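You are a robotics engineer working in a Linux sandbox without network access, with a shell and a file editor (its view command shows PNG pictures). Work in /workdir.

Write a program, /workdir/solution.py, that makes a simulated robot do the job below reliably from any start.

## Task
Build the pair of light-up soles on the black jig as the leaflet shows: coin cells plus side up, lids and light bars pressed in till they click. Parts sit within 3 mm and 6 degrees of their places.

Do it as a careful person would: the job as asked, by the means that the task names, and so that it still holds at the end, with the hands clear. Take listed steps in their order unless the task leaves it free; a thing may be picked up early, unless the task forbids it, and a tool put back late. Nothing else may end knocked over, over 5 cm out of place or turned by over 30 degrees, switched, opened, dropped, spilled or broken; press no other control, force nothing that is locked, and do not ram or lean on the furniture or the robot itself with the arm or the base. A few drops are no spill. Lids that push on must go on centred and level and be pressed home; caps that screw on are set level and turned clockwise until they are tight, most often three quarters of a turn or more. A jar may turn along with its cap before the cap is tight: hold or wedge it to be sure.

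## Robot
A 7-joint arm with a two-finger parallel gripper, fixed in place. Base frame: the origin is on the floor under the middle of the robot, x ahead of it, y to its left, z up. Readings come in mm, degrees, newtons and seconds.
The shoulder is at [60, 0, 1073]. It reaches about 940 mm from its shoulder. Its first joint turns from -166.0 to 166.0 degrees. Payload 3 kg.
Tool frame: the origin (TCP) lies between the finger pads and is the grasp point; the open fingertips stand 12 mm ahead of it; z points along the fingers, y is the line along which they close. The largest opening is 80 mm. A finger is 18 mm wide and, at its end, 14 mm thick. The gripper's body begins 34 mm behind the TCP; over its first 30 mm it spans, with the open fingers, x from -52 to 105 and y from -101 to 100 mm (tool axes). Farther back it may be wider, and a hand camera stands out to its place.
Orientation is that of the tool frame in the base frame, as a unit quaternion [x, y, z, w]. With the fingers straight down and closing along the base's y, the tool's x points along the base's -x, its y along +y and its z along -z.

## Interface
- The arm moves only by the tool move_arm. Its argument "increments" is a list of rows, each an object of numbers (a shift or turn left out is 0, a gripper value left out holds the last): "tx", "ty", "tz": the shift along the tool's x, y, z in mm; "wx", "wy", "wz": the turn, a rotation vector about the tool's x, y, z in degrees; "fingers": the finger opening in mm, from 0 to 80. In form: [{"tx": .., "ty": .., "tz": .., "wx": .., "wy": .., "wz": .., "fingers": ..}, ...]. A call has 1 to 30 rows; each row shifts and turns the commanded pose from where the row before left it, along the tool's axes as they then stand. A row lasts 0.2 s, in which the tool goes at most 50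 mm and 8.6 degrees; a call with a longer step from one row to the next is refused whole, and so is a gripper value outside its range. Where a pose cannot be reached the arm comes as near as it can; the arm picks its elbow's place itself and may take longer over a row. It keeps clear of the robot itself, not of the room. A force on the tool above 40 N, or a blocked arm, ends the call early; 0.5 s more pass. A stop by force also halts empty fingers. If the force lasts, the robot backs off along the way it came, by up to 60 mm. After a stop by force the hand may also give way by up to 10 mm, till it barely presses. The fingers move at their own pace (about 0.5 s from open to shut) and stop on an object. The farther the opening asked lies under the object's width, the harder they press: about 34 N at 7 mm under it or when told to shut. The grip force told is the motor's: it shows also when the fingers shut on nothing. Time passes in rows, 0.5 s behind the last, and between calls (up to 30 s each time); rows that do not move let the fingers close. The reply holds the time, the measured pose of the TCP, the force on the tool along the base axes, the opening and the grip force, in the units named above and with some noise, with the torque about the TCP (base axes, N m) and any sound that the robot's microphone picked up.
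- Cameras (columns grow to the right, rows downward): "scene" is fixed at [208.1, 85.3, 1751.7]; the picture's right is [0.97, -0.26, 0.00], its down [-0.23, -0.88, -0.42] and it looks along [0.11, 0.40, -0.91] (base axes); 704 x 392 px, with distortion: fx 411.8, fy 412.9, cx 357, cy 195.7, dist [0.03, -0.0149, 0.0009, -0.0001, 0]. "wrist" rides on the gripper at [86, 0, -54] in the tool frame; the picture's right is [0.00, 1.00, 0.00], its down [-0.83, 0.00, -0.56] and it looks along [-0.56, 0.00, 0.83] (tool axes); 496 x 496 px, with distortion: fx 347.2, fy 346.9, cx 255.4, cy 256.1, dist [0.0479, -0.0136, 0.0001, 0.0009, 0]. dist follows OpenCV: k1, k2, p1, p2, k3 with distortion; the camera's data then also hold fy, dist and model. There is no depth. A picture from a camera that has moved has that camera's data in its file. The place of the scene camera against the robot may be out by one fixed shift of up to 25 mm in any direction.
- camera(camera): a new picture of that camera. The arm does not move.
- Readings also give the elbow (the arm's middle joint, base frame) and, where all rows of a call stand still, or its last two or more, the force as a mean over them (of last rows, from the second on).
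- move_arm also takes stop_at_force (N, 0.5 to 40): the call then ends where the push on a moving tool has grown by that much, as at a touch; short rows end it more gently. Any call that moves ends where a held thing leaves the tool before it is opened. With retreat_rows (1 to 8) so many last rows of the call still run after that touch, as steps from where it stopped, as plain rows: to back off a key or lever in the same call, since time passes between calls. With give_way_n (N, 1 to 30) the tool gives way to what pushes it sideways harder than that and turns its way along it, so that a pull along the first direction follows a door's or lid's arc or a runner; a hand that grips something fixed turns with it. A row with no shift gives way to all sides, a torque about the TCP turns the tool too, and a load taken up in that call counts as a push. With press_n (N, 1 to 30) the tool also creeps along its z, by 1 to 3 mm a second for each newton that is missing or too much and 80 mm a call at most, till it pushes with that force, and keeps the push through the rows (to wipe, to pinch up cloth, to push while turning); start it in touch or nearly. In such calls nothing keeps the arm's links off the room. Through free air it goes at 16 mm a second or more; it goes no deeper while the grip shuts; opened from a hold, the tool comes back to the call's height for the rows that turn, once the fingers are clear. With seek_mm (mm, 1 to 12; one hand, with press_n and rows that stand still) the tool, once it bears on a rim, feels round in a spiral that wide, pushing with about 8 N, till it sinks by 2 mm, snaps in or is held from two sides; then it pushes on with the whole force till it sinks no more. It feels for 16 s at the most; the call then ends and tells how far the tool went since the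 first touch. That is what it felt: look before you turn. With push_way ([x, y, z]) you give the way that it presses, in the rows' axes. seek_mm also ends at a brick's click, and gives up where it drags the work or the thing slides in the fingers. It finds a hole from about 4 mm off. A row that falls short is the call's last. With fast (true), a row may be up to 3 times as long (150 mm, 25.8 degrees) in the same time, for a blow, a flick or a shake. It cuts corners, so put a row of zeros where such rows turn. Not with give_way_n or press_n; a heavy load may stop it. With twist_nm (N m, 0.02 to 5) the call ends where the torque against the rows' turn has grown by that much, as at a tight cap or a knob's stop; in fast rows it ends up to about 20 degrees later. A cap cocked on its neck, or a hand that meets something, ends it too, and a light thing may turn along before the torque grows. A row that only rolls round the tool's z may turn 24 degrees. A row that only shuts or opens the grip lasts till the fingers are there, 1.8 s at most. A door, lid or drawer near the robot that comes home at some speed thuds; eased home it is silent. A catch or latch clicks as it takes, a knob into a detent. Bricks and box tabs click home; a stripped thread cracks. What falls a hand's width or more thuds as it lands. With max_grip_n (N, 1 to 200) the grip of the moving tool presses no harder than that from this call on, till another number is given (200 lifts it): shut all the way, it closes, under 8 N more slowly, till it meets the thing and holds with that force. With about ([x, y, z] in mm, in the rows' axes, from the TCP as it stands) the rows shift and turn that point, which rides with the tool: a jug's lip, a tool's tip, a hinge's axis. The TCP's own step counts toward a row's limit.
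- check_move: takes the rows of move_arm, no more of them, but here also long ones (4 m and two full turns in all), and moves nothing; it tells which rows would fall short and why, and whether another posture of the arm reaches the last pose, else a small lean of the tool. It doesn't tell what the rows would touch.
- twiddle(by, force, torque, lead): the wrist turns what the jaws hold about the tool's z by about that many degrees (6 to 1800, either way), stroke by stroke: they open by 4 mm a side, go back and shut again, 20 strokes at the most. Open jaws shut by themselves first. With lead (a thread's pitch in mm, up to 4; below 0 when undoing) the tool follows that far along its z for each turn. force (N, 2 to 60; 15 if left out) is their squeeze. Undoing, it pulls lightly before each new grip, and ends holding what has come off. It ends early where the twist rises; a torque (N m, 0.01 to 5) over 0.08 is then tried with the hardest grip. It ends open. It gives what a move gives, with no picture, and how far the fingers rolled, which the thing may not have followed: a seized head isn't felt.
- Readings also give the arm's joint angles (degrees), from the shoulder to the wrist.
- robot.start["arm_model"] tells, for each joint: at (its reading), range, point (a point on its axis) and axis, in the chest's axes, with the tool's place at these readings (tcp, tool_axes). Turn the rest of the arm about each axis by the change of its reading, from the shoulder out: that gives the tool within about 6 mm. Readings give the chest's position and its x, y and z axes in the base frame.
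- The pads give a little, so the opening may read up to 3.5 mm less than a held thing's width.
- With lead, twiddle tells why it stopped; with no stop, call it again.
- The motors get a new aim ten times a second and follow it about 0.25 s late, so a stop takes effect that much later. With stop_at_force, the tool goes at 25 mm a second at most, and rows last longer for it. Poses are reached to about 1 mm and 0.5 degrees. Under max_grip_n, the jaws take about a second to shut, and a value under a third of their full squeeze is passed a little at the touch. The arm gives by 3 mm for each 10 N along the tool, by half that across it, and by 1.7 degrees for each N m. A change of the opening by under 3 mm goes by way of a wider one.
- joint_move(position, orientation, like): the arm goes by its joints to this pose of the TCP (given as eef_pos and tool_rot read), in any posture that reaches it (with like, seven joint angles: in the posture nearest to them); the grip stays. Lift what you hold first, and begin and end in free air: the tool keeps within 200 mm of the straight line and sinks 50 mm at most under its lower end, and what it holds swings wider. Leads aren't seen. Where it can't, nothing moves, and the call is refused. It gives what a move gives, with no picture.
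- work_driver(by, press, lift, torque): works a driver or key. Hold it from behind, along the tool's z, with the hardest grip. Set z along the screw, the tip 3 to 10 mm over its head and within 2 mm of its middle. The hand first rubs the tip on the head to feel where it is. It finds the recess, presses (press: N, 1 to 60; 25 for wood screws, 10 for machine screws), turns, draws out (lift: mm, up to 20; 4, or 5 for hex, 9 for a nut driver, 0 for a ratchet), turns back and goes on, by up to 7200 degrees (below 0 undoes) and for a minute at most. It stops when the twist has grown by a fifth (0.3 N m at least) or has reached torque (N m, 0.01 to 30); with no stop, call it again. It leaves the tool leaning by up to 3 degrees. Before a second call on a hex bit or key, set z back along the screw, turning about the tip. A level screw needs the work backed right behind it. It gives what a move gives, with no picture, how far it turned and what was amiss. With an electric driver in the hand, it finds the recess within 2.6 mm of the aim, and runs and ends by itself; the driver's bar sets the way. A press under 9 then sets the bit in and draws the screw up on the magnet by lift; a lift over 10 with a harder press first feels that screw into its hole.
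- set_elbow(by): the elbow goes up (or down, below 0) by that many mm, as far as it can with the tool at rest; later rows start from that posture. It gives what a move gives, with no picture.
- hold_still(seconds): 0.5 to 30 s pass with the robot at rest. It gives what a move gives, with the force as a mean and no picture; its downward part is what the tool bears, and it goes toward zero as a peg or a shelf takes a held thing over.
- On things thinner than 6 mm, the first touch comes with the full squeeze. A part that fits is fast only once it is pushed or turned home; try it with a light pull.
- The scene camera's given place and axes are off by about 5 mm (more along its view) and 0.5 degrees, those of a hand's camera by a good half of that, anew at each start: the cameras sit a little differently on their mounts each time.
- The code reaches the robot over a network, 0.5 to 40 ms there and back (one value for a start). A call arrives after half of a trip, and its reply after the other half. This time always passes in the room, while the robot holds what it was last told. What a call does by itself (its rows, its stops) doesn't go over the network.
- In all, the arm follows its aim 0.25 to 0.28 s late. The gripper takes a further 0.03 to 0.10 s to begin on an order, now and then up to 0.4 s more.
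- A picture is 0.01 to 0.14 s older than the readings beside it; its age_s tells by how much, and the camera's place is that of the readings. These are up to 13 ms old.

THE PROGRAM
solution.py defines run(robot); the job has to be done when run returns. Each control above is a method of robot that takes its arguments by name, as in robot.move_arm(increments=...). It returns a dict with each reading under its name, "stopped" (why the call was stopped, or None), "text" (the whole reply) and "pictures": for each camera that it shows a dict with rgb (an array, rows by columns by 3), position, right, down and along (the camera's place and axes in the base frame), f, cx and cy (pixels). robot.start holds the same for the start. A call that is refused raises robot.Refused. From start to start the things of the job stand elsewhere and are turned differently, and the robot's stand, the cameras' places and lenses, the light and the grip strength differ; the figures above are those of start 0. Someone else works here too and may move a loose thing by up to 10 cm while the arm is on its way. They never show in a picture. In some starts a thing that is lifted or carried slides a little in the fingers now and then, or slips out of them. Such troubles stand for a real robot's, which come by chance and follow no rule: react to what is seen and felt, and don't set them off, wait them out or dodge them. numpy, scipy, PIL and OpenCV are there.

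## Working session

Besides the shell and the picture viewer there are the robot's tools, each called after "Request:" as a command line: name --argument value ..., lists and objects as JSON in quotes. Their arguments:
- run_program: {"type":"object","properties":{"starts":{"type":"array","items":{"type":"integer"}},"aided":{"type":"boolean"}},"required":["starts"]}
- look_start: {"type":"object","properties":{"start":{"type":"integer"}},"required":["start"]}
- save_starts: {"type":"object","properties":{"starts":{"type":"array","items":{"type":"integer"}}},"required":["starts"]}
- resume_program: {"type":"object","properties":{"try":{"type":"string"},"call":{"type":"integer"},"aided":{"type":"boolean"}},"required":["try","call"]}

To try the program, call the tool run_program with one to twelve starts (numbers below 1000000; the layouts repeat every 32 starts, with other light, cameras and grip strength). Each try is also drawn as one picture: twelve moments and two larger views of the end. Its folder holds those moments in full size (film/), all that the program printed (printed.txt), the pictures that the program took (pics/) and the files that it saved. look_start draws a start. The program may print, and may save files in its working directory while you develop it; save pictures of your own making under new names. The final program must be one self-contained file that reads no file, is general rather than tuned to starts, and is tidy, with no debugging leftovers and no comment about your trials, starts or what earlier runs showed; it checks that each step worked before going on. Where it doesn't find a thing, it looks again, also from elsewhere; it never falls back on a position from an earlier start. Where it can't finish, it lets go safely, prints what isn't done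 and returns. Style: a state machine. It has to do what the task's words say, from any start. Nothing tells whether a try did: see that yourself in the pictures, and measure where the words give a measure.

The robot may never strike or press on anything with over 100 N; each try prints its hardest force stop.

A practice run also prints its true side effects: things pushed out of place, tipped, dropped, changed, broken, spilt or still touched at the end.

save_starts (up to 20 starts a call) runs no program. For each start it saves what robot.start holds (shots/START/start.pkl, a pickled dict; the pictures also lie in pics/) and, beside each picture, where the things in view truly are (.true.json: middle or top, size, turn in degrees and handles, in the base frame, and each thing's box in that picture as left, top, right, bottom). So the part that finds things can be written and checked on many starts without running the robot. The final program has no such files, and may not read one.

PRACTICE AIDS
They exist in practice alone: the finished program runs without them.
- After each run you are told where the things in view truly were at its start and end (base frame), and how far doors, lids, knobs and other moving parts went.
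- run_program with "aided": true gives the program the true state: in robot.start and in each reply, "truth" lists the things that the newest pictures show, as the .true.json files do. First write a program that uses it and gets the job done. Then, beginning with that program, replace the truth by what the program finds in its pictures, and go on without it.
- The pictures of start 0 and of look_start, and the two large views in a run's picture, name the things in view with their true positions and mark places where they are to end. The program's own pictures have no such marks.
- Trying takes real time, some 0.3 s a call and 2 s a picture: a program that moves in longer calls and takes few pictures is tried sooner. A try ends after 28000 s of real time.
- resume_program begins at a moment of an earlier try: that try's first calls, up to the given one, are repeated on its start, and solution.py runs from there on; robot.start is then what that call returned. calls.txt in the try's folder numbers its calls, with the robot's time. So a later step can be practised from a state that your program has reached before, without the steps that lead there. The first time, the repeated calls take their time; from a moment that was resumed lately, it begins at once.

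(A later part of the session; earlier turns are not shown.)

```bash
cd /workdir && cat src/d_jig.py src/d_parts.py src/e_arm.py
```

```text
# ---------------------------------------------------------------- the jig and the hand camera's mount


def plan_view(view, pose, half, scale, image=None):
    """A level square about a pose, seen from above (rows along y), and where it is in sight."""
    steps = np.arange(-half, half + 0.01, scale)
    points = apply(pose, lifted(np.stack(np.meshgrid(steps, steps), -1), 0))
    return view.colours(view.project(points), image), view.sees(points, 1)


def jig_drawing(half, scale, yaw=0.0):
    """How bright the empty jig and the table round it look from above."""
    count = len(np.arange(-half, half + 0.01, scale))
    sheet = np.full((4 * count, 4 * count), 160, np.uint8)

    def dots(points):
        turned = apply(level((half, half, 0), yaw), lifted(points, 0))[:, :2]
        return [np.round(turned * 4 / scale + 1.5).astype(np.int32)]

    cv2.fillPoly(sheet, dots(rectangle(JIG_SIDE, JIG_SIDE)[0]), 70)
    for line, width in [(OUTLINES[0][:120], 1.3), (OUTLINES[0][120:], 1.3)] + JIG_PRINT:
        cv2.polylines(sheet, dots(line), False, 220, max(1, round(width * 4 / scale)))
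    return cv2.resize(sheet, (count, count), interpolation=cv2.INTER_AREA).astype(np.float32)


def fine_detail(image):
    return cv2.GaussianBlur(image, None, 1.0) - cv2.GaussianBlur(image, None, 3.0)


def find_jig(view, height):
    """The jig's rough pose in a picture and how well its print matches there (0 to 1)."""
    half, scale = 1000, 6.0
    colours, seen = plan_view(view, level((0, 0, height)), half, scale)
    grey = np.minimum(colours.mean(-1), 180)
    grey = np.where(seen, grey, 115).astype(np.float32)
    turns = np.arange(0, 90, 5)
    scores = np.array([cv2.matchTemplate(grey, jig_drawing(150, scale, yaw), cv2.TM_CCOEFF_NORMED)
                       for yaw in turns])
    best_score = scores.max(0) * seen[25:-25, 25:-25]
    print_ = fine_detail(jig_drawing(100, 2.0))
    best = (0.0, None)
    for _ in range(4):
        row, column = np.unravel_index(best_score.argmax(), best_score.shape)
        cv2.circle(best_score, (int(column), int(row)), 9, 0, -1)
        place = (column * scale + 150 - half, row * scale + 150 - half, height)
        for yaw in turns[scores[:, row, column].argmax()] + np.add.outer((0, 90, 180, 270), (-6, -3, 0, 3, 6)).ravel():
            near = fine_detail(plan_view(view, level(place, yaw), 136, 2.0)[0].mean(-1))
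            _, score, _, at = cv2.minMaxLoc(cv2.matchTemplate(near, print_, cv2.TM_CCOEFF_NORMED))
            if score > best[0]:
                best = (score, level(place, yaw) @ level((2 * at[0] - 36, 2 * at[1] - 36, 0)))
    return best[1], best[0]


def find_lines(view, jig, reach):
    """The printed outlines in a picture: their points in the jig's frame, pixels and normals."""
    local = lifted(OUTLINES[0], 0)
    points = apply(jig, local)
    pixels, normals, offsets, profile = view.across(points, lifted(OUTLINES[1], 0) @ jig[:3, :3].T, reach + 4)
    ridge = -gaussian_filter1d(profile.mean(2), 1 / PROFILE_STEP, axis=1, order=2, mode="nearest")
    offset, strength = peaks(ridge / PROFILE_STEP ** 2, offsets, reach)
    found = view.sees(points, 8) & (strength > max(4, 0.4 * np.median(strength)))
    return local[found], (pixels + normals * offset[:, None])[found], normals[found]


def calibrate(views, jig):
    """From pictures of the empty jig: its pose, the camera's error on its mount, and the misfit (px)."""
    slack = np.r_[5, 5, 5, 1, 1, 1, 50, 50, 50, 20, np.tile([0.15] * 3 + [0.04] * 3, len(views))]
    values = np.zeros(len(slack))

    def set_up(x):
        x = x * slack
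        for view, own in zip(views, x[10:].reshape(-1, 6) + x[:6]):
            view.pose = view.told @ frame(own[:3], own[3:])
        return jig @ level(x[6:9], x[9])

    def misses(x, lines):
        pose = set_up(x)
        return np.hstack([((view.project(apply(pose, local)) - pixels) * normals).sum(1)
                          for view, (local, pixels, normals) in zip(views, lines)])

    def cost(x, lines, scale):
        miss = misses(x, lines)
        return np.r_[np.sign(miss) * 0.5 * np.sqrt(np.log1p((miss / scale) ** 2)), x]

    for reach in (14, 7, 3, 2):
        pose = set_up(values)
        lines = [find_lines(view, pose, reach) for view in views]
        values = least_squares(cost, values, args=(lines, reach / 5), max_nfev=8).x
    miss = abs(misses(values, lines))
    misfit = np.median(miss) if len(miss) > 80 * len(views) else np.inf
    return set_up(values), frame(*(values * slack)[:6].reshape(2, 3)), misfit


# ---------------------------------------------------------------- finding parts


def spots(kind, views, middle, half, most=6):
    """Rough poses at which the pictures show the colour and outline of a kind, on middle's level."""
    scale = 4.0 if kind.is_sole else 2.0
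    plane = shifted(middle, 0.8 * kind.size * UP)
    hits, looks = 0.0, 1e-3
    for view in views:
        mask, seen = plan_view(view, plane, half, scale, view.masks[kind.colour])
        hits, looks = hits + mask * seen, looks + seen
    plan = np.float32(hits / looks)
    rim = int(np.hypot(*kind.size[:2]) / 2 / scale) + 6
    yaws = np.arange(0, kind.period or 1, 6 if kind.is_sole else 15)
    scores = []
    for yaw in yaws:
        inside = np.zeros((2 * rim + 1, 2 * rim + 1), np.uint8)
        dots = apply(level((0, 0, 0), yaw), lifted(kind.outline, 0))[:, :2] / scale + rim
        cv2.fillPoly(inside, [np.round(dots).astype(np.int32)], 1)
        away = cv2.distanceTransform(1 - inside, cv2.DIST_L2, 3)
        ring = (away > 1.5) & (away < 5)
        scores.append(cv2.filter2D(plan, -1, (inside / inside.sum() - ring / ring.sum()).astype(np.float32)))
    best, best_yaw = np.max(scores, 0), yaws[np.argmax(scores, 0)]
    found = []
    while best.max() > 0.3 and len(found) < most:
        row, column = np.unravel_index(best.argmax(), best.shape)
        found.append((best.max(), middle @ level((column * scale - half, row * scale - half, 0), best_yaw[row, column])))
        cv2.circle(best, (int(column), int(row)), int(max(30, 0.8 * kind.size[0]) / scale), 0, -1)
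    return found


def nearest_views(views, pose, kind, count=3):
    corners = apply(pose, lifted(kind.outline[::3], kind.size[2]))
    whole = [view for view in views if view.sees(corners).mean() > 0.8]
    return sorted(whole, key=lambda view: np.linalg.norm(view.eye - pose[:3, 3]))[:count]


def pin_down(kind, views, rough):
    """The pose of a part that lies flat near a rough pose, and how well the pictures bear it out."""
    views = nearest_views(views, rough, kind)
    yaws = {0: [0], 180: range(0, 180, 10), 360: np.add.outer((0, 180), (-6, -3, 0, 3, 6)).ravel()}[kind.period]
    tries = search(kind.shape, [rough @ level((0, 0, 0), yaw) for yaw in yaws], lattice(6, 0, 1.5), views[:2])
    fits = [fit(kind.shape, pose, views, (3, 3, 0.2, 0.1, 0.1, 8), (3, 2, 1.5)) for pose in tries[:3]]
    return max(fits, key=lambda result: result[1])


def colour_share(colour, points, views):
    """How many of the points show a colour, in the picture where they are most."""
    return max((view.colours(view.project(points[view.sees(points)]), view.masks[colour]).mean()
                for view in views if view.sees(points).any()), default=0.0)


def identify(kind, views, middle, half):
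    """The poses of the parts of a kind that stand upright on the bare table, the surest first."""
    found = []
    for score, rough in spots(kind, views, middle, half, 12):
        bare = colour_share("table", apply(rough, lifted(kind.outline * (1 + 20 / kind.size[:2]), 0)), views)
        if bare > 0.45:
            pose, support = pin_down(kind, views, rough)
            merit = score + 2 * support + bare / 2
            if merit > 2.2 and (support > 0.82 or not kind.is_sole):
                found.append((merit, pose))
    return [pose for _, pose in sorted(found, key=lambda pair: -pair[0])]


def looks_right(kind, pose, views):
    """Whether the colours bear a part out; an empty well, which has a cell's outline, shows its contact."""
    if kind is CELL:
        return colour_share("copper", apply(pose, lattice(4, 0, 1)), views) < 0.15
    inner = np.vstack([lifted(kind.outline * share, 0.85 * kind.size[2]) for share in (0.55, 0.8)])
    if kind is CASE:
        # The shaded walls of an empty pocket look black too, except from above.
        steepest = max(views, key=lambda view: unit(view.eye - pose[:3, 3])[2])
        return colour_share(kind.colour, apply(pose, inner), [steepest]) > 0.72
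    return colour_share(kind.colour, apply(pose, inner), views) > 0.3


def shows_print(pose, views):
    """Whether the face of a cell that looks up carries the plus sign."""
    face = pose @ level(CELL.size * UP * (pose[2, 2] > 0))
    disc = cv2.getStructuringElement(cv2.MORPH_ELLIPSE, (65, 65))
    shades = []
    for view in views:
        grey = plan_view(view, face, 8, 0.25)[0].mean(-1) + 2
        shades.append(grey / cv2.morphologyEx(grey, cv2.MORPH_CLOSE, np.ones((17, 17), np.uint8)))
    return ((np.median(shades, 0) < 0.65) & (disc > 0)).sum() / 16 > 5


def rests(kind, step):
    """The ways in which a part can lie on something level, its middle at the origin."""
    ways = [((0, turn, 0), kind.period or step) for turn in (0, 180)] + [((0, 90, 0), 360)]
    if kind.period and kind.size[1] < 40:
        ways.append(((90, 0, 0), 360))
    return [level((0, 0, 0), yaw) @ frame(turn=turn) @ frame(-kind.middle)
            for turn, period in ways[:1 if kind.is_sole else None] for yaw in range(0, period, step)]


LEANS = [frame(turn=apply(level((0, 0, 0), way), (lean, 0, 0)))
         for lean, count in ((18, 6), (38, 10), (60, 12)) for way in np.arange(count) * 360 / count]


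def comb(kind, views, places, most=6):
    """Middles at which pictures may show a part that rests on one of these places, by its edges alone."""
    poses = rests(kind, 15)[:1 if kind is CELL else None]
    scores, looks = np.zeros((len(poses), len(places))), np.full(len(places), 0.5)
    for view in views:
        seen = view.sees(places, 12)
        if seen.any():
            origin = places[seen][np.linalg.norm(view.project(places[seen]) - view.middle, axis=1).argmin()]
            resting = [shifted(pose, origin - kind.lowest(pose) * UP) for pose in poses]
            scores[:, seen] += edge_scores(kind.shape, resting, places[seen] - origin, [view])
            looks += seen
    scores /= looks
    found = []
    for _ in range(most):
        pose, place = np.unravel_index(scores.argmax(), scores.shape)
        found.append(places[place] - kind.lowest(poses[pose]) * UP)
        scores[:, np.linalg.norm((places - places[place])[:, :2], axis=1) < 12] = 0
    return found


def locate(kind, views, middle, shades=(), expected=None, leaning=False):
    """The pose of a part that lies in any way with its middle near a point, and the support for it.

    In doubt the expected pose wins.
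    """
    colour = None if kind is CASE else kind.colour
    poses = rests(kind, 4 if kind.is_sole else 15 if leaning else 10)
    if leaning:
        leans = LEANS[:6] if kind.is_sole else LEANS[:16] if kind.period else LEANS
        poses += [lean @ pose for lean in leans for pose in poses[:None if kind.period else 2]]
    shifts = lattice(10 if kind.is_sole else 5, 7.5, 2.5) if colour else lattice(3, 6, 1.5)
    best = (-np.inf, None, 0.0)
    tries = search(kind.shape, [shifted(pose, middle) for pose in poses], shifts, views, shades, colour)
    # The outline says little about which face is up, so the best pose is also tried rolled over.
    rolled = [tries[0] @ about(kind.middle, frame(turn=(0, turn, 0))) for turn in (90, 180, 270) if not kind.is_sole]
    for guess in tries[:12] + rolled + [expected] * (expected is not None):
        pose, support = fit(kind.shape, guess, views, (3, 3, 3, 10, 10, 10), (5, 4, 3, 2, 1.5), shades=shades)
        merit = (support - (0.41 if guess is expected else 0.45)) * sum(kind.shape.visible(pose, view, shades).sum() for view in views)
        if support > 0 and merit > best[0] and looks_right(kind, pose, views):
            best = (merit, pose, support)
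    return best[1:]


def settle(kind, pose, support, views, ground, shades):
    """A located part's pose: flat on the ground if that fits as well, and a cell's turned as its print shows."""
    if kind is CELL and (pose[2, 2] > 0) != shows_print(pose, views):
        pose = pose @ about(kind.middle, frame(turn=(0, 180, 0)))
    up = pose[2, :3]
    face = np.sign(up) * (abs(up) == abs(up).max())
    flat = pose @ about(kind.middle, turn_between(face, up))
    drop = kind.lowest(flat) - ground
    if face @ up > 0.9 and abs(drop) < 3:
        flat, flat_support = fit(kind.shape, shifted(flat, -drop * UP), views, (2, 2, 0.01, 0.01, 0.01, 4), (3, 2, 1.5),
                                 shades=shades)
        if flat_support > support - 0.08 or (face @ up > 0.99 and drop < 0.8):
            return flat
    return pose


# ---------------------------------------------------------------- the arm

FINGERTIP, FINGER_THICK, RELEASE = 12.0, 14.0, 8.0
TWIST_RANGE, EASY_TWIST, LEAST_BEND = (-100.0, 208.0), 20.0, -12.0
USUAL_JOINTS = np.array([0, -10, 0, 135, 0, 55, -EASY_TWIST])
FELL_SHORT = "the arm fell short"


def hand_pose(place, heading, pitch=0.0):
    """Fingers down, the camera looking toward heading; pitch swings the fingers that way."""
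    return level(place, heading) @ frame(turn=(0, 180 - pitch, 0))


class Arm:
    """Moves and pictures. aim is the pose that the tool scatters about, as judged from the readings."""

    def __init__(self, robot):
        self.robot = robot
        self.reading = robot.start
        self.heard = ""
        self.aim, self.samples = self.tool, 1
        model = robot.start["arm_model"]
        joints = np.array(model["point"], float)
        self.shoulder = np.array(robot.start["chest position"]) + joints[1]
        self.upper_arm, self.forearm = np.linalg.norm(joints[[1, 5]] - joints[3], axis=1)
        self.span = self.upper_arm + self.forearm
        wrist = (joints[5] - model["tcp"]) @ self.tool[:3, :3]
        self.wrist_aside, self.wrist_back = np.hypot(*wrist[:2]), -wrist[2]
        self.pairs = [(self.tool, camera_pose(robot.start["pictures"]["wrist"]))]
        self.mount_error = np.eye(4)
        self.learn_mount()

    @property
    def tool(self):
        return frame(self.reading["eef_pos"], Rotation.from_quat(self.reading["tool_rot"]).as_rotvec(degrees=True))

    @property
    def opening(self):
        return self.reading["opening"]

    def learn_mount(self):
        """Splits the camera's told poses into a place on the tool and a fixed shift of the readings."""
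        rows = np.vstack([np.c_[tool[:3, :3], np.eye(3)] for tool, _ in self.pairs] + [0.4 * np.eye(6)[3:]])
        sides = np.hstack([told[:3, 3] - tool[:3, 3] for tool, told in self.pairs] + [np.zeros(3)])
        place, self.reading_shift = np.linalg.lstsq(rows, sides, rcond=None)[0].reshape(2, 3)
        turns = Rotation.from_matrix([tool[:3, :3].T @ told[:3, :3] for tool, told in self.pairs])
        self.mount = frame(place, turns.mean().as_rotvec(degrees=True))

    def correct(self, view):
        told = shifted(view.told, -self.reading_shift)
        view.pose, view.tool = told @ self.mount_error, told @ inverse(self.mount)
        return view

    def look(self):
        view = View(self.robot.camera(camera="wrist")["pictures"]["wrist"], opening=self.opening)
        self.pairs.append((self.tool, view.told))
        return self.correct(view)

    def overview(self):
        return View(self.robot.camera(camera="scene")["pictures"]["scene"])

    def bearing(self, place):
        return np.degrees(np.arctan2(place[1] - self.shoulder[1], place[0] - self.shoulder[0]))

    def twist(self, pose):
        """The hand's heading against the arm's, in the turn that the wrist can take."""
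        middle = np.mean(TWIST_RANGE)
        return wrap(yaw_of(pose) - self.bearing(pose[:3, 3]) - middle) + middle

    def wrist(self, pose):
        axis = pose[:3, 2]
        back = pose[:3, 3] - self.wrist_back * axis
        inward = self.shoulder - back
        return back + self.wrist_aside * unit(inward - axis * (inward @ axis))

    def bend(self, pose):
        """How far the hand points down from the line of the forearm, with the elbow up."""
        way = self.wrist(pose) - self.shoulder
        length, out = np.linalg.norm(way), unit(way * (1, 1, 0))
        corner = np.arccos(min(1, (length ** 2 + self.forearm ** 2 - self.upper_arm ** 2) / (2 * length * self.forearm)))
        return np.degrees(np.arctan2(way @ out, -way[2]) - corner - np.arctan2(pose[:3, 2] @ out, -pose[2, 2]))

    def reaches(self, pose, spare=11.0):
        """Whether the arm gets there in its usual posture; a lean aside would flip a wrist that is not bent."""
        aside = np.degrees(np.arcsin(abs(pose[:3, 2] @ unit(np.cross(UP, pose[:3, 3] - self.shoulder)))))
        return (0.36 * self.span < np.linalg.norm(self.wrist(pose) - self.shoulder) < self.span - spare
                and TWIST_RANGE[0] < self.twist(pose) < TWIST_RANGE[1]
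                and self.bend(pose) > min(LEAST_BEND + 1.5 * aside, 12))

    def drawn_in(self, pose, by=0.0):
        """The pose moved toward the robot by so much where there is room, and as far as its reach demands."""
        out = (pose[:3, 3] - self.shoulder) * (1, 1, 0)
        beyond = np.linalg.norm(self.wrist(pose) - self.shoulder) - (self.span - 11.0)
        return shifted(pose, -unit(out) * max(0, min(by, np.linalg.norm(out) - 400), 1.1 * beyond))

    def view_pose(self, target, heading, slant, distance):
        """The tool's pose from which the camera faces a target, slant degrees off the vertical."""
        along = self.mount[:3, 2]
        pose = hand_pose((0, 0, 0), heading, slant + np.degrees(np.arctan2(along[0], along[2])))
        return shifted(pose, target - apply(pose, self.mount[:3, 3] + distance * along))

    def arc(self, start, end, step=45.0):
        """Poses from start to end that swing round the shoulder and keep the wrist in its range."""
        ends = np.array([(self.bearing(p[:3, 3]), np.hypot(*(p[:2, 3] - self.shoulder[:2])), p[2, 3], self.twist(p))
                         for p in (start, end)])
        leans = [level((0, 0, 0), -yaw_of(p)) @ shifted(p, -p[:3, 3]) for p in (start, end)]
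        lean = turn_of(inverse(leans[0]) @ leans[1])
        swing, out, up, twist = ends[1] - ends[0]
        length = np.linalg.norm([np.radians(swing) * ends[:, 1].max(), out, up])
        count = int(max(length / step, (abs(swing + twist) + np.linalg.norm(lean)) / 8.2)) + 1
        poses = []
        for share in np.linspace(0, 1, count + 1)[1:]:
            bearing, radius, z, twist = ends[0] + share * (ends[1] - ends[0])
            poses.append(self.drawn_in(level((*self.shoulder[:2], z), bearing) @ level((radius, 0, 0), twist)
                                       @ leans[0] @ frame(turn=share * lean)))
        return poses[:-1] + [end]

    @staticmethod
    def line(start, end, step=45.0):
        way, turn = end[:3, 3] - start[:3, 3], turn_of(inverse(start) @ end)
        count = int(max(np.linalg.norm(way) / step, np.linalg.norm(turn) / 8.2)) + 1
        return [shifted(start, share * way) @ frame(turn=share * turn) for share in np.linspace(0, 1, count + 1)[1:]]

    def send(self, rows, **options):
        """Runs rows; returns why they were stopped, or None."""
        for first in range(0, len(rows), 30):
            self.reading = self.robot.move_arm(increments=rows[first:first + 30], **options)
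            self.heard += str(self.reading.get("heard") or "")
            if self.reading["stopped"]:
                break
        return self.reading["stopped"]

    def follow(self, poses, fingers=None, rest=1, **options):
        """Takes the tool through these poses; returns why it was stopped, or None."""
        rows = []
        for before, after in zip([self.aim] + poses, poses):
            step = inverse(before) @ after
            rows.append(dict(zip(("tx", "ty", "tz", "wx", "wy", "wz"), map(float, [*step[:3, 3], *turn_of(step)]))))
        if fingers is not None:
            rows[0]["fingers"] = float(fingers)
        stopped = self.send(rows + [{"tz": 0.0}] * rest, **options)
        miss = inverse(poses[-1]) @ self.tool
        if not stopped and "press_n" not in options and np.linalg.norm(miss[:3, 3]) > 12:
            stopped = FELL_SHORT
        steady = "give_way_n" in options and "press_n" not in options and not stopped
        self.samples = min(self.samples + 1, 3) if steady else 1
        self.aim = poses[-1] @ frame(miss[:3, 3] / self.samples, turn_of(miss) / self.samples)
        return stopped

    def move(self, pose, step=45.0, **options):
        return self.follow(self.line(self.aim, pose, step), **options)

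    def ease(self, pose, step=6.0, give=12.0, **options):
        """A short, yielding move for work close to things."""
        return self.move(pose, step, rest=0, give_way_n=give, **options)

    def home_in(self, pose, within, **options):
        """Eases to a pose until the tool stands right over it."""
        for _ in range(7):
            stopped = self.ease(pose, **options)
            if stopped or gap(self.tool, pose) < within:
                break
        return stopped

    def raise_elbow(self):
        """Brings back an elbow that has swung aside, before it takes the joints to their ends."""
        joints = self.reading["joint angles"]
        if abs(joints[2]) > 34 and joints[5] > 35 and -170 < joints[6] < 60:
            self.reading = self.robot.set_elbow(by=150)
            self.aim, self.samples = self.tool, 1
            note("elbow", np.array(joints), np.array(self.reading["joint angles"]))

    def carried(self, joints):
        """How these joint angles move the tool from where it stood at the start."""
        start = self.robot.start
        model, motion = start["arm_model"], np.eye(4)
        for point, axis, angle in zip(model["point"], model["axis"], joints - model["at"]):
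            motion = motion @ about(np.add(start["chest position"], point), frame(turn=angle * np.array(axis)))
        return motion

    def unwind(self):
        """Frees joints that are at their ends by turning them back: first the shoulder, which lifts the hand."""
        self.ease(self.drawn_in(shifted(self.aim, 100 * UP), 40), step=15)
        for shares in ((0, 1, 0, 0, 0.05, 0.1, 0.05), (0, 1, 1, 1, 0.05, 1, 0.05), (0, 1, 1, 1, 1, 1, 1)):
            for _ in range(10):
                joints = np.array(self.reading["joint angles"])
                change = shares * (USUAL_JOINTS - joints)
                if abs(change[[1, 4, 5]]).max() < 15:
                    break
                tool, step = inverse(self.carried(joints)) @ self.aim, 2 * change / abs(change).max()
                poses = [self.carried(joints + row * step) @ tool for row in range(1, 11)]
                if self.follow(poses) not in (None, FELL_SHORT):
                    return
                note("!! unwinding", np.array(self.reading["joint angles"]), self.tool[:3, 3])

    def grip(self, *openings):
        return self.send([{"fingers": float(np.clip(opening, 0, 80))} for opening in openings] + [{"tz": 0.0}])

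    def let_go(self):
        """Opens the fingers by stages, so that they do not flick what they held."""
        self.grip(*(self.opening + np.array([-3.5, 0, 3.5, RELEASE + 0.8])))
```

```bash
cd /workdir && cat src/f_bench.py src/g_grasp.py; cat dev/replay.py dev/lib.py dev/sum.sh
```

```text
# ---------------------------------------------------------------- room to move


class Part:
    """A part and where it is. base: the part that bears it, if any."""

    def __init__(self, kind, pose, base=None):
        self.kind, self.pose, self.base = kind, pose, base
        self.built_in = False

    @property
    def middle(self):
        return apply(self.pose, self.kind.middle)

    @property
    def stack(self):
        """The part and all that bear it."""
        return [self] + (self.base.stack if self.base else [])

    def distance(self, points, stretch=1.0):
        """From each point to the part; a gap above it counts stretch times."""
        local = apply(inverse(self.pose), points)
        aside, beyond = self.kind.aside(local), np.maximum(local[..., 2] - self.kind.size[2], -local[..., 2])
        above = points[..., 2] - apply(self.pose, self.kind.hull)[:, 2].max()
        return np.maximum(prism_distance(aside, beyond), stretch * above)


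def opened(mask, size):
    return cv2.morphologyEx(mask.astype(np.uint8), cv2.MORPH_OPEN, np.ones((size, size), np.uint8))


class Bench:
    """How high the other things on the table stand, carved from where pictures show its bare top."""

    HALF, SCALE = 720, 4.0
    LEVELS = (0, 8, 16, 26, 38, 52, 68, 90, 120, 160, 210, 280)
    SHEET_AREA, SHEET_SLOPE = 25000, 2.2

    def __init__(self, views, top, parts):
        self.top = top
        steps = np.arange(-self.HALF, self.HALF + 0.01, self.SCALE)
        self.cells = apply(top, lifted(np.stack(np.meshgrid(steps, steps), -1), 0))
        self.sights = []
        self.refine(views, parts)

    def refine(self, views, parts):
        """Draws the map anew with more pictures, in which these parts do not count as obstacles."""
        self.sights += [(view, self._clear_pixels(view, parts)) for view in views]
        solid = self._carve(np.ones(self.cells.shape[:2], bool), 0)
        bare = cv2.connectedComponents(opened(~solid, 5))[1]
        table = (bare == bare[len(bare) // 2, len(bare) // 2]).astype(np.uint8)
        cv2.fillConvexPoly(table, cv2.convexHull(cv2.findNonZero(table)), 1)
        self.inland = self._distances(table == 0)
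        solid &= self.inland > 12

        # Large things behind the jig are leaflets, which lean back from their front edge.
        _, labels, stats, middles = cv2.connectedComponentsWithStats(solid.astype(np.uint8))
        is_sheet = ((stats[:, cv2.CC_STAT_AREA] * self.SCALE ** 2 > self.SHEET_AREA)
                    & (middles[:, 1] * self.SCALE - self.HALF > JIG_SIDE))
        sheets = solid & is_sheet[labels]
        solid &= ~sheets
        self.solids = []
        for z in self.LEVELS[:-1]:
            solid = self._carve(solid, z)
            back = int(z / self.SHEET_SLOPE / self.SCALE)
            leaning = cv2.dilate(np.roll(sheets, back, 0).astype(np.uint8), np.ones((1, back // 4 * 2 + 1), np.uint8))
            self.solids.append(solid | (sheets & (leaning > 0)))
        self.asides = [self._distances(solid) for solid in self.solids]

    def clear(self, part):
        """Takes a part that has since been recognised out of the map."""
        elsewhere = np.linalg.norm((self.cells - part.middle)[..., :2], axis=2) > part.kind.radius + 8
        self.solids = [solid & elsewhere for solid in self.solids]
        self.asides = [self._distances(solid) for solid in self.solids]

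    @staticmethod
    def _clear_pixels(view, parts):
        pixels = view.masks["table"].copy()
        for part in parts:
            corners = apply(part.pose, grid(*zip(part.kind.low - 3, part.kind.high + 3)))
            view.paint(pixels, np.vstack([corners, part.middle]), 1)
        return opened(pixels, 5)

    def _carve(self, solid, z):
        solid = solid.copy()
        for view, clear in self.sights:
            points = self.cells[solid] + z * UP
            solid[solid] = ~(view.sees(points) & (view.colours(view.project(points), clear) > 0.9))
        return opened(solid, 3) > 0

    def _distances(self, solid):
        outside, inside = (cv2.distanceTransform(mask.astype(np.uint8), cv2.DIST_L2, 5) for mask in (~solid, solid))
        return (np.minimum(outside, 200) - np.clip(inside - 1, 0, 200)) * self.SCALE

    def _index(self, points):
        cell = np.round((apply(inverse(self.top), points)[..., :2] + self.HALF) / self.SCALE).astype(int)
        cell = np.clip(cell, 0, len(self.cells) - 1)
        return cell[..., 1], cell[..., 0]

    def distance(self, points):
        """From each point to the nearest of those things."""
        index, z = self._index(points), points[..., 2] - self.top[2, 3]
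        return np.min([prism_distance(aside[index], z - top) for aside, top in zip(self.asides, self.LEVELS[1:])], 0)

    def edge_distance(self, points):
        return self.inland[self._index(points)]


HAND_BODY = np.vstack([grid((-26, 0, 26), np.linspace(-101, 101, 15), (-35,)),
                       grid((-33, 33), np.linspace(-101, 101, 15), (-55, -100)),
                       grid((-52,), np.linspace(-45, 45, 7), (-45, -72, -100)),
                       grid((55, 75, 95), np.linspace(-30, 30, 5), (-47,)),
                       grid((70, 105), np.linspace(-30, 30, 5), (-58, -90)),
                       *[lifted(circle(110, step=20)[0], z) for z in (-135, -170, -210, -250, -290)]])
BODY_MARGIN, WRIST_RADIUS = 3.0, 65.0


def finger_points(opening):
    side = np.array([(x, opening / 2 + out, z) for x in (-9, 0, 9)
                     for out, z in ((0, 12), (7, 12), (14, 12), (15, 2), (19, -10), (24, -22), (27, -33))])
    return np.vstack([side, side * (1, -1, 1)])


class Room:
    """What is known of the table, and ways for the hand among it."""

    def __init__(self, arm, jig):
        self.arm = arm
        self.jig = Part(JIG, shifted(jig, -JIG_THICK * UP))
        self.pins = [Part(PIN, jig @ level((x, y, 0))) for x, y in PINS]
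        self.table = self.jig.pose[2, 3]
        self.parts = []
        self.bench = None

    def chart(self, views):
        self.bench = Bench(views, self.jig.pose, [self.jig] + self.parts)

    def relocate(self, part, pose):
        """Gives a part a new pose; what it bears goes along."""
        change = pose @ inverse(part.pose)
        for other in self.parts:
            if part in other.stack:
                other.pose = change @ other.pose

    def board_under(self, cell):
        return next((part for part in self.parts if part.kind is BOARD and gap(part.pose, cell.pose) < 6), None)

    def ground(self, points):
        """The height at which something comes to rest over each of these points."""
        height = np.full(points.shape[:-1], self.table)
        for part in [self.jig] + self.parts:
            local = apply(inverse(part.pose), points)
            tops = np.where(part.kind.aside(local) < 0, part.kind.size[2], -np.inf)
            if part.kind is BOARD:
                tops = np.where(np.linalg.norm(local[..., :2], axis=-1) < 5, POST_TOP, tops)
            height = np.maximum(height, part.pose[2, 3] + tops)
        return height

    def distance(self, points, ignore=(), stretch=1.0, leeway=0.0):
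        """From each point to the nearest thing on the table; leeway: by how much the map may overstate things."""
        distance = self.bench.distance(points) + leeway
        for part in [self.jig] + self.pins + self.parts:
            near = np.linalg.norm(points - part.middle, axis=1) < part.kind.radius + 80
            if part not in ignore and near.any():
                distance[near] = np.minimum(distance[near], part.distance(points[near], stretch))
        return distance

    def clearance(self, poses, opening, ignore=(), load=np.zeros((0, 3)), working=False, leeway=0.0):
        """The least room round the hand in any of the poses.

        Fingers and load may touch what is in ignore. A working hand needs little room below it.
        """
        body = np.vstack([apply(pose, HAND_BODY) for pose in poses])
        tips = np.vstack([apply(pose, np.vstack([finger_points(opening), load])) for pose in poses])
        wrists = np.array([self.arm.wrist(pose) for pose in poses])
        body_height, tip_height = body[:, 2].min() - self.table, tips[:, 2].min() - self.table
        return min(8 * (body_height - 0.5) if working else min(body_height, tip_height),
                   self.distance(body, leeway=leeway).min() - BODY_MARGIN,
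                   self.distance(tips, ignore, 20 if working else 1, leeway).min(),
                   self.bench.distance(wrists).min() + leeway - WRIST_RADIUS)

    def route(self, goal, opening, load=np.zeros((0, 3)), step=40.0):
        """Poses that lead to the goal: the most direct way with room to spare, else the roomiest."""
        arm, start = self.arm, self.arm.aim
        need = min(10, self.clearance([start, goal], opening, load=load) - 1)
        best = None
        for rise, draw in [(None, 0)] + [(r, d) for r in (0, 40, 100, 180, 280) for d in (0, 70, 160)]:
            if rise is None:
                legs = [(arm.arc, start, goal)]
            else:
                z = min(max(start[2, 3], goal[2, 3]) + rise, self.table + 420)
                a, b = (arm.drawn_in(at_height(pose, z), draw) for pose in (start, goal))
                legs = [(arm.line, start, a), (arm.arc, a, b), (arm.line, b, goal)]
            room = self.clearance([pose for way, a, b in legs for pose in way(a, b, 15)], opening, load=load)
            if best is None or room > best[0]:
                best = (room, legs)
            if room >= need:
                break
        return [pose for way, a, b in best[1] for pose in way(a, b, step)]

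    def vantage(self, target, turn, slant, distance):
        """A free pose that shows the target, near the one asked; turn counts from the arm's bearing."""
        changes = grid(np.arange(-120, 121, 20), np.arange(-24, 41, 8), (0, 40, 90, 160, 260))
        for more_turn, more_slant, farther in changes[np.argsort(abs(changes) @ (1, 1.5, 0.6), kind="stable")]:
            pose = self.arm.view_pose(target, self.arm.bearing(target) + turn + more_turn,
                                      slant + more_slant, distance + farther)
            if not (0 <= slant + more_slant <= 60 and self.arm.reaches(pose, 20)):
                continue
            if self.bench is None:
                if pose[2, 3] > self.table + SAFE_HEIGHT:
                    return pose
            else:
                sight = np.linspace(target, apply(pose, self.arm.mount[:3, 3]), 20)[3:]
                if self.clearance([pose], 80) > 12 and self.bench.distance(sight).min() > 0:
                    return pose
        return None


SAFE_HEIGHT = 290.0


# ---------------------------------------------------------------- grasps

PAD_POINTS = grid(np.linspace(-9, 9, 37), (0,), np.linspace(-6, FINGERTIP, 73))
PAD_POINT_AREA = 0.125


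class Grasp:
    """tool: the tool's pose in the part's frame; width: that of the part between the fingers.

    With a skew the hand is turned against a slim part, which swings square as the fingers shut;
    held is then the part's pose in the tool's frame.
    """

    def __init__(self, tool, width, skew=0):
        self.held, self.width, self.skew = inverse(tool), width, skew
        self.tool = about(apply(tool, (0, 0, 8)), level((0, 0, 0), skew)) @ tool if skew else tool
        self.opening = min(80.0, width + (18 if width > 50 else 10) + 0.45 * abs(skew))


def corner_grip(site, height, tip, pitch):
    """A grip with the fingertips so far over a part's foot, the patch where the pads touch centred on the site."""
    pose = hand_pose((0, 0, 0), 0, pitch)
    pads = apply(pose, PAD_POINTS)
    touching = pads[pads[:, 2] - pads[:, 2].min() + tip < height]
    return site @ shifted(pose, (-touching[:, 0].mean(), 0, tip - pads[:, 2].min() - height / 2))


def touch_area(kind, tool):
    """How much of a finger's pad lies against the part."""
    pads = apply(tool, PAD_POINTS) - kind.middle
    inside = (abs(pads) < kind.size / 2 - 0.3).all(1)
    if not kind.period:
        inside &= np.linalg.norm(pads[:, :2], axis=1) < (kind.radius if abs(tool[2, 1]) > 0.5 else 4.5)
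    return inside.sum() * PAD_POINT_AREA


def grasps(kind, pose, room_below):
    """The ways to take a part that lies like this, each with a cost."""
    up = pose[2, :3]
    if kind.period:
        axes = [((side, 0, 0), kind.grip_width, 0) for side in (-1, 1)]
        axes += [((0, side, 0), kind.size[1], 25) for side in (-1, 1) if kind.size[1] < 60]
    else:
        first = np.arctan2(up[0], -up[1])
        axes = [((np.cos(a), np.sin(a), 0), kind.grip_width, 0) for a in first + np.radians(np.arange(0, 360, 15))]
    axes += [((0, 0, side), kind.size[2], 25) for side in (-1, 1)]
    for axis, width, cost in axes:
        roll = np.degrees(np.arcsin(min(1, abs(up @ axis))))
        if roll > 32:
            continue
        site = frame(kind.middle + (0, kind.grip_y, 0))
        z = unit(up - (up @ axis) * np.array(axis))
        site[:3, :3] = np.c_[np.cross(axis, z), axis, z]
        flat, is_slim = abs(z[2]) > 0.96, max(width, abs(z) @ kind.size) < 15
        for pitch in (*range(-52, 33, 4), 34):
            price = cost + abs(pitch) + 1.5 * roll
            skews = (0, -15, 15, -28, 28, -40, 40) if is_slim and abs(pitch) < 22 else (0,)
            if flat and (z[2] > 0 or kind is CELL):
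                tip = max(kind.grip_z - 0.03 * abs(pitch), 0.5 - room_below)
                for along in (0, -7, 7, -14, 14, -19, 19):
                    if along == 0 or (kind.period and abs(along) < abs(site[:3, 0]) @ kind.size - 24 < 30):
                        tool = corner_grip(site @ frame((along, 0, 0)), kind.size[2], tip, pitch)
                        for skew in skews:
                            yield price + abs(along) ** 1.3 + 2.5 * abs(skew), Grasp(tool, width, skew)
            if up[2] < 0.999 or pitch == 0:
                for offset in grid((0, -5, 5), (0,), (4, 1.5, 0, -1.8, -4)):
                    tool = site @ hand_pose((0, 0, 0), 0, pitch) @ frame(offset - FINGERTIP * UP)
                    area = touch_area(kind, tool)
                    for skew in skews if area > 9 else ():
                        yield price + 20 + abs(offset[0]) + 300 / area + 2.5 * abs(skew), Grasp(tool, width, skew)


def protrusion(held, span=0.0):
    """How far a held part's foot stands out beyond the fingertips, taken over this span across both."""
    return apply(inverse(held), grid((-9, 9), (-span / 2, span / 2), (FINGERTIP,)))[:, 2].min()


def agreement(kind, pose, view):
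    """How well a picture bears a held part's pose out; the part's colour beyond its outline counts against it."""
    shapes = [kind.shape] if kind.is_sole else [kind.shape, kind.shape.silhouette()]
    support = max(fit(shape, pose, [view], (0.05, 0.05, 0.05, 0.2, 0.2, 0.2), (2, 1.5))[1] for shape in shapes)
    if kind.colour in (None, "white", "black"):
        return support
    outside = np.ones(view.size[::-1], np.uint8)
    view.paint(outside, apply(pose, kind.hull), 0)
    fringe = abs(cv2.distanceTransform(outside, cv2.DIST_L2, 3) - 4.5) < 2.5
    return support - 2 * view.masks[kind.colour][fringe].sum() / (fringe.sum() + 1)


def follow_in_hand(kind, pose, view):
    """A held part's pose as the picture shows it, for it may have slid or swung between the pads."""
    still = agreement(kind, pose, view)
    if still > 0.75:
        return pose
    axes, pivot = view.tool[:3, :3], apply(view.tool, (0, 0, FINGERTIP - 3))
    sight = unit(pivot - view.eye)
    shifts = (grid(np.arange(-9, 9.1, 0.5), range(-8, 9, 2) if kind.is_sole else (0,), (0,))
              @ np.array([np.cross(sight, axes[:, 1]), sight, axes[:, 1]]))
    guesses = [pose]
    for swing, count in ((8, 2), (44, 3)):
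        swung = [about(pivot, frame(turn=angle * axes[:, 1])) @ pose for angle in range(-swing, swing + 1, 4)]
        guesses += search(kind.shape, swung, shifts, [view])[:count]
    slack = (1.5, 0.5 if kind.is_sole else 0.05, 2.5, 1.5 if kind.period else 4, 4, 0.5)
    best = (still + 0.2, pose)
    for guess in guesses:
        moved = fit(kind.shape, guess, [view], slack, (4, 3, 2, 1.5), axes)[0]
        support = agreement(kind, moved, view)
        merit = support - 0.006 * np.linalg.norm(turn_of(moved @ inverse(pose)))
        if support > 0.65 and merit > best[0] and touch_area(kind, inverse(moved) @ view.tool) > 0:
            best = (merit, moved)
    return best[1]


def seatings(room, kind, held, width, seat, base):
    """The poses in which a held part can be put on a seat, each with its cost, the cheapest first."""
    if held[2, 2] > -0.5 or protrusion(held) < -1.2:
        return []
    turns = range(0, 360, kind.period) if kind.period else np.array([90, 270]) - yaw_of(inverse(held))
    found = []
    for turn in turns:
        pose = seat @ level((0, 0, 0), turn)
        tool = pose @ inverse(held)
        if room.arm.reaches(tool) and room.clearance([tool], width + RELEASE, base.stack, working=True) > 1:
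            found.append((abs(room.arm.twist(tool) - EASY_TWIST) / 25, pose))
    return sorted(found, key=lambda pair: pair[0])


def layings(kind, held, width):
    """The ways to lay a held part on the table, the best first.

    Each gives the quarter turns that the part will still be from upright, and the tool's pose over the spot.
    """
    closing = held[1, :3]
    if abs(closing[2]) < 0.5:
        sides = [side * unit(np.cross(closing, UP)) for side in (-1, 1)]
    else:
        sides = [side * np.eye(3)[axis] for side in (-1, 1) for axis in (0, 1)]
    for rank, up in [(0, UP)] + [(1, side) for side in sides] + [(2, -UP)]:
        vertical = held[:3, :3] @ up
        height, stance = np.ptp(kind.hull @ np.c_[up, unit(np.cross(up, closing))], axis=0)
        if vertical[2] > -0.3 or height > 41:
            continue
        turn = turn_of(turn_between(vertical, -UP))
        # The part may be let go short of level, by half the lean that would topple it.
        for short in np.linspace(0, min(12, np.degrees(np.arctan2(stance, height)) / 2), 5):
            tool = hand_pose((0, 0, 0), 0) @ frame(turn=turn * max(0, 1 - short / max(np.linalg.norm(turn), 1)))
            middle = apply(tool @ held, kind.middle)
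            tool = shifted(tool, (-middle[0], -middle[1], -kind.lowest(tool @ held)))
            fall = max(0, -apply(tool, finger_points(width))[:, 2].min())
            if apply(tool, HAND_BODY)[:, 2].min() + fall > 1 and fall < (4 if kind is CELL and rank == 0 else 1.2):
                yield rank, shifted(tool, fall * UP)
                break
    yield 3, hand_pose((0, 0, max(FINGERTIP, -kind.lowest(hand_pose((0, 0, 0), 0) @ held))), 0)


def free_spot(room, kind, held, width):
    """The tool's pose for laying a held part on the bare table nearby, where it can well be taken again."""
    arm, opening = room.arm, max(width, kind.grip_width) + 10
    spots = apply(room.jig.pose, lattice(500, 0, 20))
    spots = spots[room.bench.edge_distance(spots) > kind.radius + 25]
    reach = np.linalg.norm((spots - arm.shoulder)[:, :2], axis=1)
    space = room.distance(spots + UP) - kind.radius
    cost = (np.linalg.norm(spots - arm.aim[:3, 3], axis=1) + 12 * np.maximum(0, 35 - space)
            + 3 * np.maximum(0, abs(reach - 560) - 130))
    for rank, tool in layings(kind, held, width):
        laid = tool @ held
        if rank == 1:
            # A part on its side is set upright by a grasp that leans toward its top.
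            retake = hand_pose((0, 0, 22), np.degrees(np.arctan2(-laid[1, 2], -laid[0, 2])), 32)
        elif laid[2, 2] < 0:
            retake = hand_pose((0, 0, 18), yaw_of(laid) if kind.period else 0, -52)
        else:
            retake = hand_pose((0, 0, kind.grip_z + FINGERTIP), wrap(yaw_of(laid) + 90, 180) if kind.period else 0)
        for spot in spots[space > 8][np.argsort(cost[space > 8])][:400]:
            for twist in (0, 180, 30, -30, 150, 60, -60, 120, 90, -90):
                place = level(spot, arm.bearing(spot) + twist)
                poses = [place @ tool, place @ retake, shifted(place @ tool, 50 * UP)]
                if all(arm.reaches(pose, 20) for pose in poses) and room.clearance(poses, opening, working=True) > 4:
                    return poses[0]
    return None


def choose_grasp(room, part, seat, base, shunned=(), leeway=0.0):
    """The best way to take a part for its seat: upright, with room, and unlike the shunned tool poses."""
    kind, arm = part.kind, room.arm
    options = []
    for cost, grasp in grasps(kind, part.pose, 5 * (kind is CELL and room.board_under(part) is not None)):
        tool = part.pose @ grasp.tool
        if arm.reaches(tool, 6) and apply(tool, finger_points(grasp.opening))[:, 2].min() > room.table + 0.15:
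            tried = sum(np.linalg.norm(turn_of(inverse(other) @ tool)) < 25 and gap(other, tool) < 12 for other in shunned)
            cost += abs(arm.twist(tool) - EASY_TWIST) / 25 + 40 * tried + 15 * (not arm.reaches(tool))
            options.append((cost, tool, grasp))
    best = (np.inf, None)
    for cost, tool, grasp in sorted(options, key=lambda option: option[0]):
        if cost >= best[0]:
            break
        way_down = [shifted(tool, z * UP) for z in (55, 25, 0)]
        space = room.clearance(way_down, grasp.opening, [part], working=True, leeway=leeway)
        if space > 0.3:
            ends = seatings(room, kind, grasp.held, grasp.width, seat, base)
            cost += ends[0][0] if ends else 60 + 150 * next(layings(kind, grasp.held, grasp.width))[0]
            cost += 0.6 * max(0, 8 - space) ** 2
            if cost < best[0]:
                best = (cost, grasp)
    return best[1]


import sys; sys.path.insert(0,'/workdir/dev')
from lib import *
import resource,lib
class Replay:
    """feeds the recorded replies of a try to the program (the moves asked are ignored)"""
    class Refused(Exception): pass
    def __init__(s,d,last):
        s.f=open(d+'/replies.pk','rb'); s.start=pickle.load(s.f)[3]; s.n=0; s.last=last; s.drops=[int(l.split()[0]) for l in open(d+'/steps.txt') if l.split()[1]=='DROP']
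    def __getattr__(s,k):
        def f(**kw):
            if s.n>=s.last: raise EOFError
            s.n,kk,_,o=pickle.load(s.f)
            if kk!=k: raise EOFError(f'diverged at {s.n}: {k} for {kk}')
            if s.n+2 in s.drops:
                pickle.load(s.f); s.n,kk,_,o=pickle.load(s.f); o={**o,'stopped':'dropped'}
            return o
        return f
def replay(d,last,verbose=False):
    r=Replay(d,last); job=Job(r)
    if verbose: lib.note=lambda *a: print(r.n,*[x.name if isinstance(x,Kind) else x for x in a if not(isinstance(x,np.ndarray) and x.shape==(4,4))],'rss',resource.getrusage(0).ru_maxrss//1024,'cpu %.0f'%time.process_time())
    try: job.run()
    except EOFError as e: print('end',r.n,e)
    return job
if __name__=='__main__':
    print(resource.getrusage(0).ru_maxrss//1024); replay(sys.argv[1],int(sys.argv[2]),True)
import glob,pickle,sys,json,os,time
sys.path.insert(0,'/workdir/dev')
from mont import mont
from draw import overlay as _ov
for _f in sorted(glob.glob('/workdir/src/*.py')): exec(compile(open(_f).read(),_f,'exec'))
np.set_printoptions(suppress=True,linewidth=200,precision=2)
_G=globals()
def overlay(*a,**k): return _ov(_G,*a,**k)
def truth(i):
    T={}
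    for c in('scene','wrist'):
        for t in json.load(open(f'/workdir/shots/{i%32}/pics/000_{c}.true.json'))['things']: T[(t['name'],*t['centre'])]=t
    return list(T.values())
def rundir(r): return r if os.path.isdir(str(r)) else glob.glob(f'/workdir/runs/{int(r):03d}_*')[0]
def replies(r):
    out={}
    with open(rundir(r)+'/replies.pk','rb') as f:
        while True:
            try: n,k,kw,o=pickle.load(f)
            except Exception: break
            out[n]=(k,kw,o)
    return out
class FakeRobot:
    def __init__(s,st): s.start=st
def survey(d):
    R=replies(d); arm=Arm(FakeRobot(R[0][2]))
    jig,arm.mount,arm.mount_error,arm.reading_shift=pickle.load(open(d+'/cal.pk','rb'))
    vs=[]; op=80
    for n,(k,kw,o) in R.items():
        if 'opening' in o: op=o['opening']
        if k=='camera' and 'wrist' in o['pictures']:
            v=arm.correct(View(o['pictures']['wrist'],opening=op)); v.n=n; vs.append(v)
    return arm,jig,vs
def note(*a): pass
KINDS=list(KIT)
#!/bin/sh
# short account of each try of a run: troubles and the largest final offset
for d in /workdir/runs/$1_*; do echo "${d##*start}: $(awk '/ == /{s=$3" "$4; if($0~/in the left/)s=s"L"; if($0~/in the right/)s=s"R"} / !! /{if(s!=l)printf "[%s] ",s; l=s; $2=""; printf "%s; ",substr($0,1,28)} / final /{t=$0; sub(/.*\[/,"",t); sub(/\]/,"",t); split(t,a," "); h=sqrt(a[1]^2+a[2]^2); if(h>m)m=h} END{printf "max %.1f",m}' $d/steps.txt)"; done
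```

```bash
cd /workdir && tail -40 runs/031_start147/steps.txt | cut -c1-170; echo ------; tail -30 runs/031_start140/steps.txt | cut -c1-170; cat dev/clumsy.py dev/debug.py; cat /tmp/t2.py
```

```text
342 examined 0.32 [-0.1 48.9 26.7] 145.92
342 sighting 0.09 [-101.2 25.5 7.8]
348 sighting 0.34 [-56.0 -3.5 28.8]
348 examined 0.00
354 sighting 0.39 [-9.9 157.5 39.8]
360 sighting 0.45 [-9.9 83.2 39.8]
360 examined 0.26 [-13.1 82.3 38.5] 90.12
360 sighting 0.18 [-91.9 95.2 7.8]
366 sighting 0.31 [-35.3 80.4 39.8]
366 examined 0.00
366 sighting 0.18 [92.0 95.3 7.8]
372 sighting 0.33 [35.4 80.4 39.8]
372 examined 0.00
372 sighting 0.12 [4.3 -6.6 28.8]
378 sighting 0.64 [77.8 -7.3 28.8]
378 examined 0.27 [73.9 -4.6 25.5] 108.45
384 sighting 0.15 [77.2 95.2 7.8]
390 sighting 0.17 [22.0 78.9 39.8]
390 examined 0.28 [21.8 81.5 50.8] 118.14
390 sighting 0.08 [81.4 91.0 39.8]
396 sighting 0.18 [7.9 90.2 28.8]
396 examined 0.48 [-7.0 98.0 6.0] 127.98
396 sighting 0.02 [101.2 74.0 7.8]
402 sighting 0.14 [89.9 84.6 17.8]
402 examined 0.49 [89.1 98.2 4.2] 115.73
402 sighting -0.08 [108.3 64.1 39.8]
408 sighting 0.13 [91.3 83.2 17.8]
408 examined 0.41 [92.0 95.7 3.3] 122.07
414 sighting 0.54 [-22.0 147.6 39.8]
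420 sighting 0.41 [-24.8 161.0 28.8]
420 examined 0.54 [-23.9 158.0 23.4] 112.33
420 sighting 0.51 [-13.5 156.1 7.8]
426 sighting 0.43 [-13.5 81.9 28.8]
426 examined 0.21 [-8.6 78.8 37.2] 101.57
426 sighting 0.33 [-188.9 161.7 39.8]
432 sighting 0.37 [-186.1 163.8 39.8]
432 examined 0.53 [-187.4 170.0 37.4] 70.28
432 sighting 0.16 [-78.5 93.9 7.8]
438 sighting 0.14 [-92.7 93.1 7.8]
438 examined 0.61 [-95.5 97.7 2.5] 178.89
------
489 at [0.3 -0.2 0.3]
491 gripped blue light bar 8.20 0.89 [-0.3 -0.0 -0.9]
495 DROP
495 !! it slipped from the fingers
507 sighting 0.47 [-376.9 -110.1 38.6]
513 examined 0.51 [-384.6 -110.0 34.9] 155.32
513 sighting 0.39 [-365.6 -90.3 6.6]
519 sighting 0.48 [-369.8 -83.6 6.6]
519 examined 0.37 [-371.6 -83.4 3.4] 106.72
519 sighting 0.33 [-365.6 -81.8 38.6]
525 examined 0.24 [-367.5 -87.2 31.6] 144.21
537 sighting 0.67 [-433.5 12.7 27.6]
543 sighting 0.45 [-449.1 22.2 16.6]
543 examined 0.50 [-458.0 27.5 5.9] 140.59
543 sighting 0.45 [-364.2 -76.4 38.6]
549 examined 0.20 [-365.9 -68.7 43.1] 133.09
549 sighting 0.38 [-365.6 -86.3 6.6]
555 sighting 0.37 [-408.1 -83.9 6.6]
555 examined 0.41 [-405.0 -84.4 15.0] 126.16
573 sighting 0.53 [-374.2 -115.1 27.6]
579 examined 0.45 [-378.8 -111.0 36.5] 149.51
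603 sighting 0.55 [-503.7 157.0 38.6]
609 examined 0.00
609 sighting 0.40 [-505.1 110.3 16.6]
615 examined 0.00
621 sighting 0.54 [-452.8 20.7 38.6]
627 sighting 0.40 [-445.7 10.4 27.6]
627 examined 0.39 [-451.6 6.2 23.8] 140.30
627 sighting 0.37 [-452.8 -10.4 38.6]
633 examined 0.33 [-443.9 -11.1 46.4] 42.90

class Rec(Rec):
    """stress test: drops held parts now and then"""
    job=None; rng=None; plans={}
    def move_arm(s,**kw):
        go=Rec.__getattr__(s,'move_arm'); job=s.job; rows=kw['increments']
        if s.rng is None: s.rng=np.random.default_rng(int(s.start['pictures']['wrist']['rgb'].sum()))
        if job.held is None or 'stop_at_force' in kw or len(rows)<3 or 'fingers' in rows[0]: return go(**kw)
        plan=s.plans.setdefault(job.step.name,[s.rng.choice([0,1,2,99],p=[.13,.3,.12,.45]) if job.step.kind is not CELL else s.rng.choice([0,1,2],p=[.3,.5,.2])])
        plan[0]-=1
        if plan[0]!=-1: return go(**kw)
        i=s.rng.integers(1,len(rows)); rows=[dict(r) for r in rows[:i+2]]; rows[i]['fingers']=min(80,job.arm.opening+7)
        out=go(**{**kw,'increments':rows}); go(increments=[{'tz':0.0}]); out=go(increments=[{'fingers':0.0},{'tz':0.0}])
        note('DROP')
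        return {**out,'stopped':'dropped'}
_init=Job.__init__
def _init2(s,robot): _init(s,robot); robot.job=s
Job.__init__=_init2

_notes = None
def note(*a):
    def f(x):
        if isinstance(x, Kind): return x.name
        if isinstance(x, np.ndarray): return '[' + ' '.join('%.1f' % v for v in x.ravel()) + ']'
        return '%.2f' % x if isinstance(x, (float, np.floating)) else str(x)
    if not _notes: return
    P = [x for x in a if isinstance(x, np.ndarray) and x.shape == (4, 4)]
    if P: _pk.dump((_notes[1].n, a[0], a[1].name, P[0]), _notes[2]); _notes[2].flush()
    print(_notes[1].n, *[f(x) for x in a if not any(x is p for p in P)], file=_notes[0], flush=True)
def run(robot):
    global _notes
    robot = Rec(robot); _notes = (open('steps.txt', 'w'), robot, open('poses.pk', 'wb')); job = Job(robot)
    try: job.run()
    finally:
        a = job.arm
        if job.room: _pk.dump((shifted(job.room.jig.pose, 10 * UP), a.mount, a.mount_error, a.reading_shift), open('cal.pk', 'wb'))
import sys; sys.path.insert(0,'/workdir/dev')
from replay import *
import lib
for d,last,sets,ex in (('029_start134',152,[(154,156,158)],[((196,198,200),(50.2,-58.8,28.8)),((166,168,170),(95,93,7.8))]),('022_start134',148,[(150,152,154)],[((192,194,196),(121.9,-77.8,13))]),('029_start140',103,[(105,107,109)],[((117,119,121),(83.3,-177,7.6))]),('029_start135',133,[(136,138,140)],[((142,144,146),(52,-59.2,26.4))])):
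    d='/workdir/runs/'+d; lib.note=lambda *a:None
    job=replay(d,last); V={v.n:v for v in survey(d)[2]}
    job.room.parts=[p for p in job.room.parts if p is not job.part]
    def views(ns):
        vs=[V[n] for n in ns]
        for v in vs: v.sort_colours(job.table_tint)
        job.look_at=lambda *a: vs
        return job.look_for_part(None)
    lib.note=print
    for ns in sets:
        vs=views(ns); place=vs[1].on_plane([vs[1].middle],job.room.table)[0]
        for m in job.sightings(vs,place,170): print('   edge',job.room.bench.edge_distance(m))
    for ns,m in ex:
        vs=views(ns); m=apply(job.room.jig.pose,m); print('close'); m2=next(job.sightings(vs,m,52),m)
        for v in vs: v.sort_colours(job.table_tint)
        pose,s=locate(CASE,vs,m2,job.shades(CASE,m),leaning=True)
        if pose is None: print("none"); continue
        print(s,apply(inverse(job.room.jig.pose)@pose,CASE.middle),tilt_of(pose))
        for h in (.15,.85):
            inner = np.vstack([lifted(CASE.outline * share, h * CASE.size[2]) for share in (0.55, 0.8)])
            print(h,[round(float(colour_share('black',apply(pose,inner),[v])),2) for v in vs])
```

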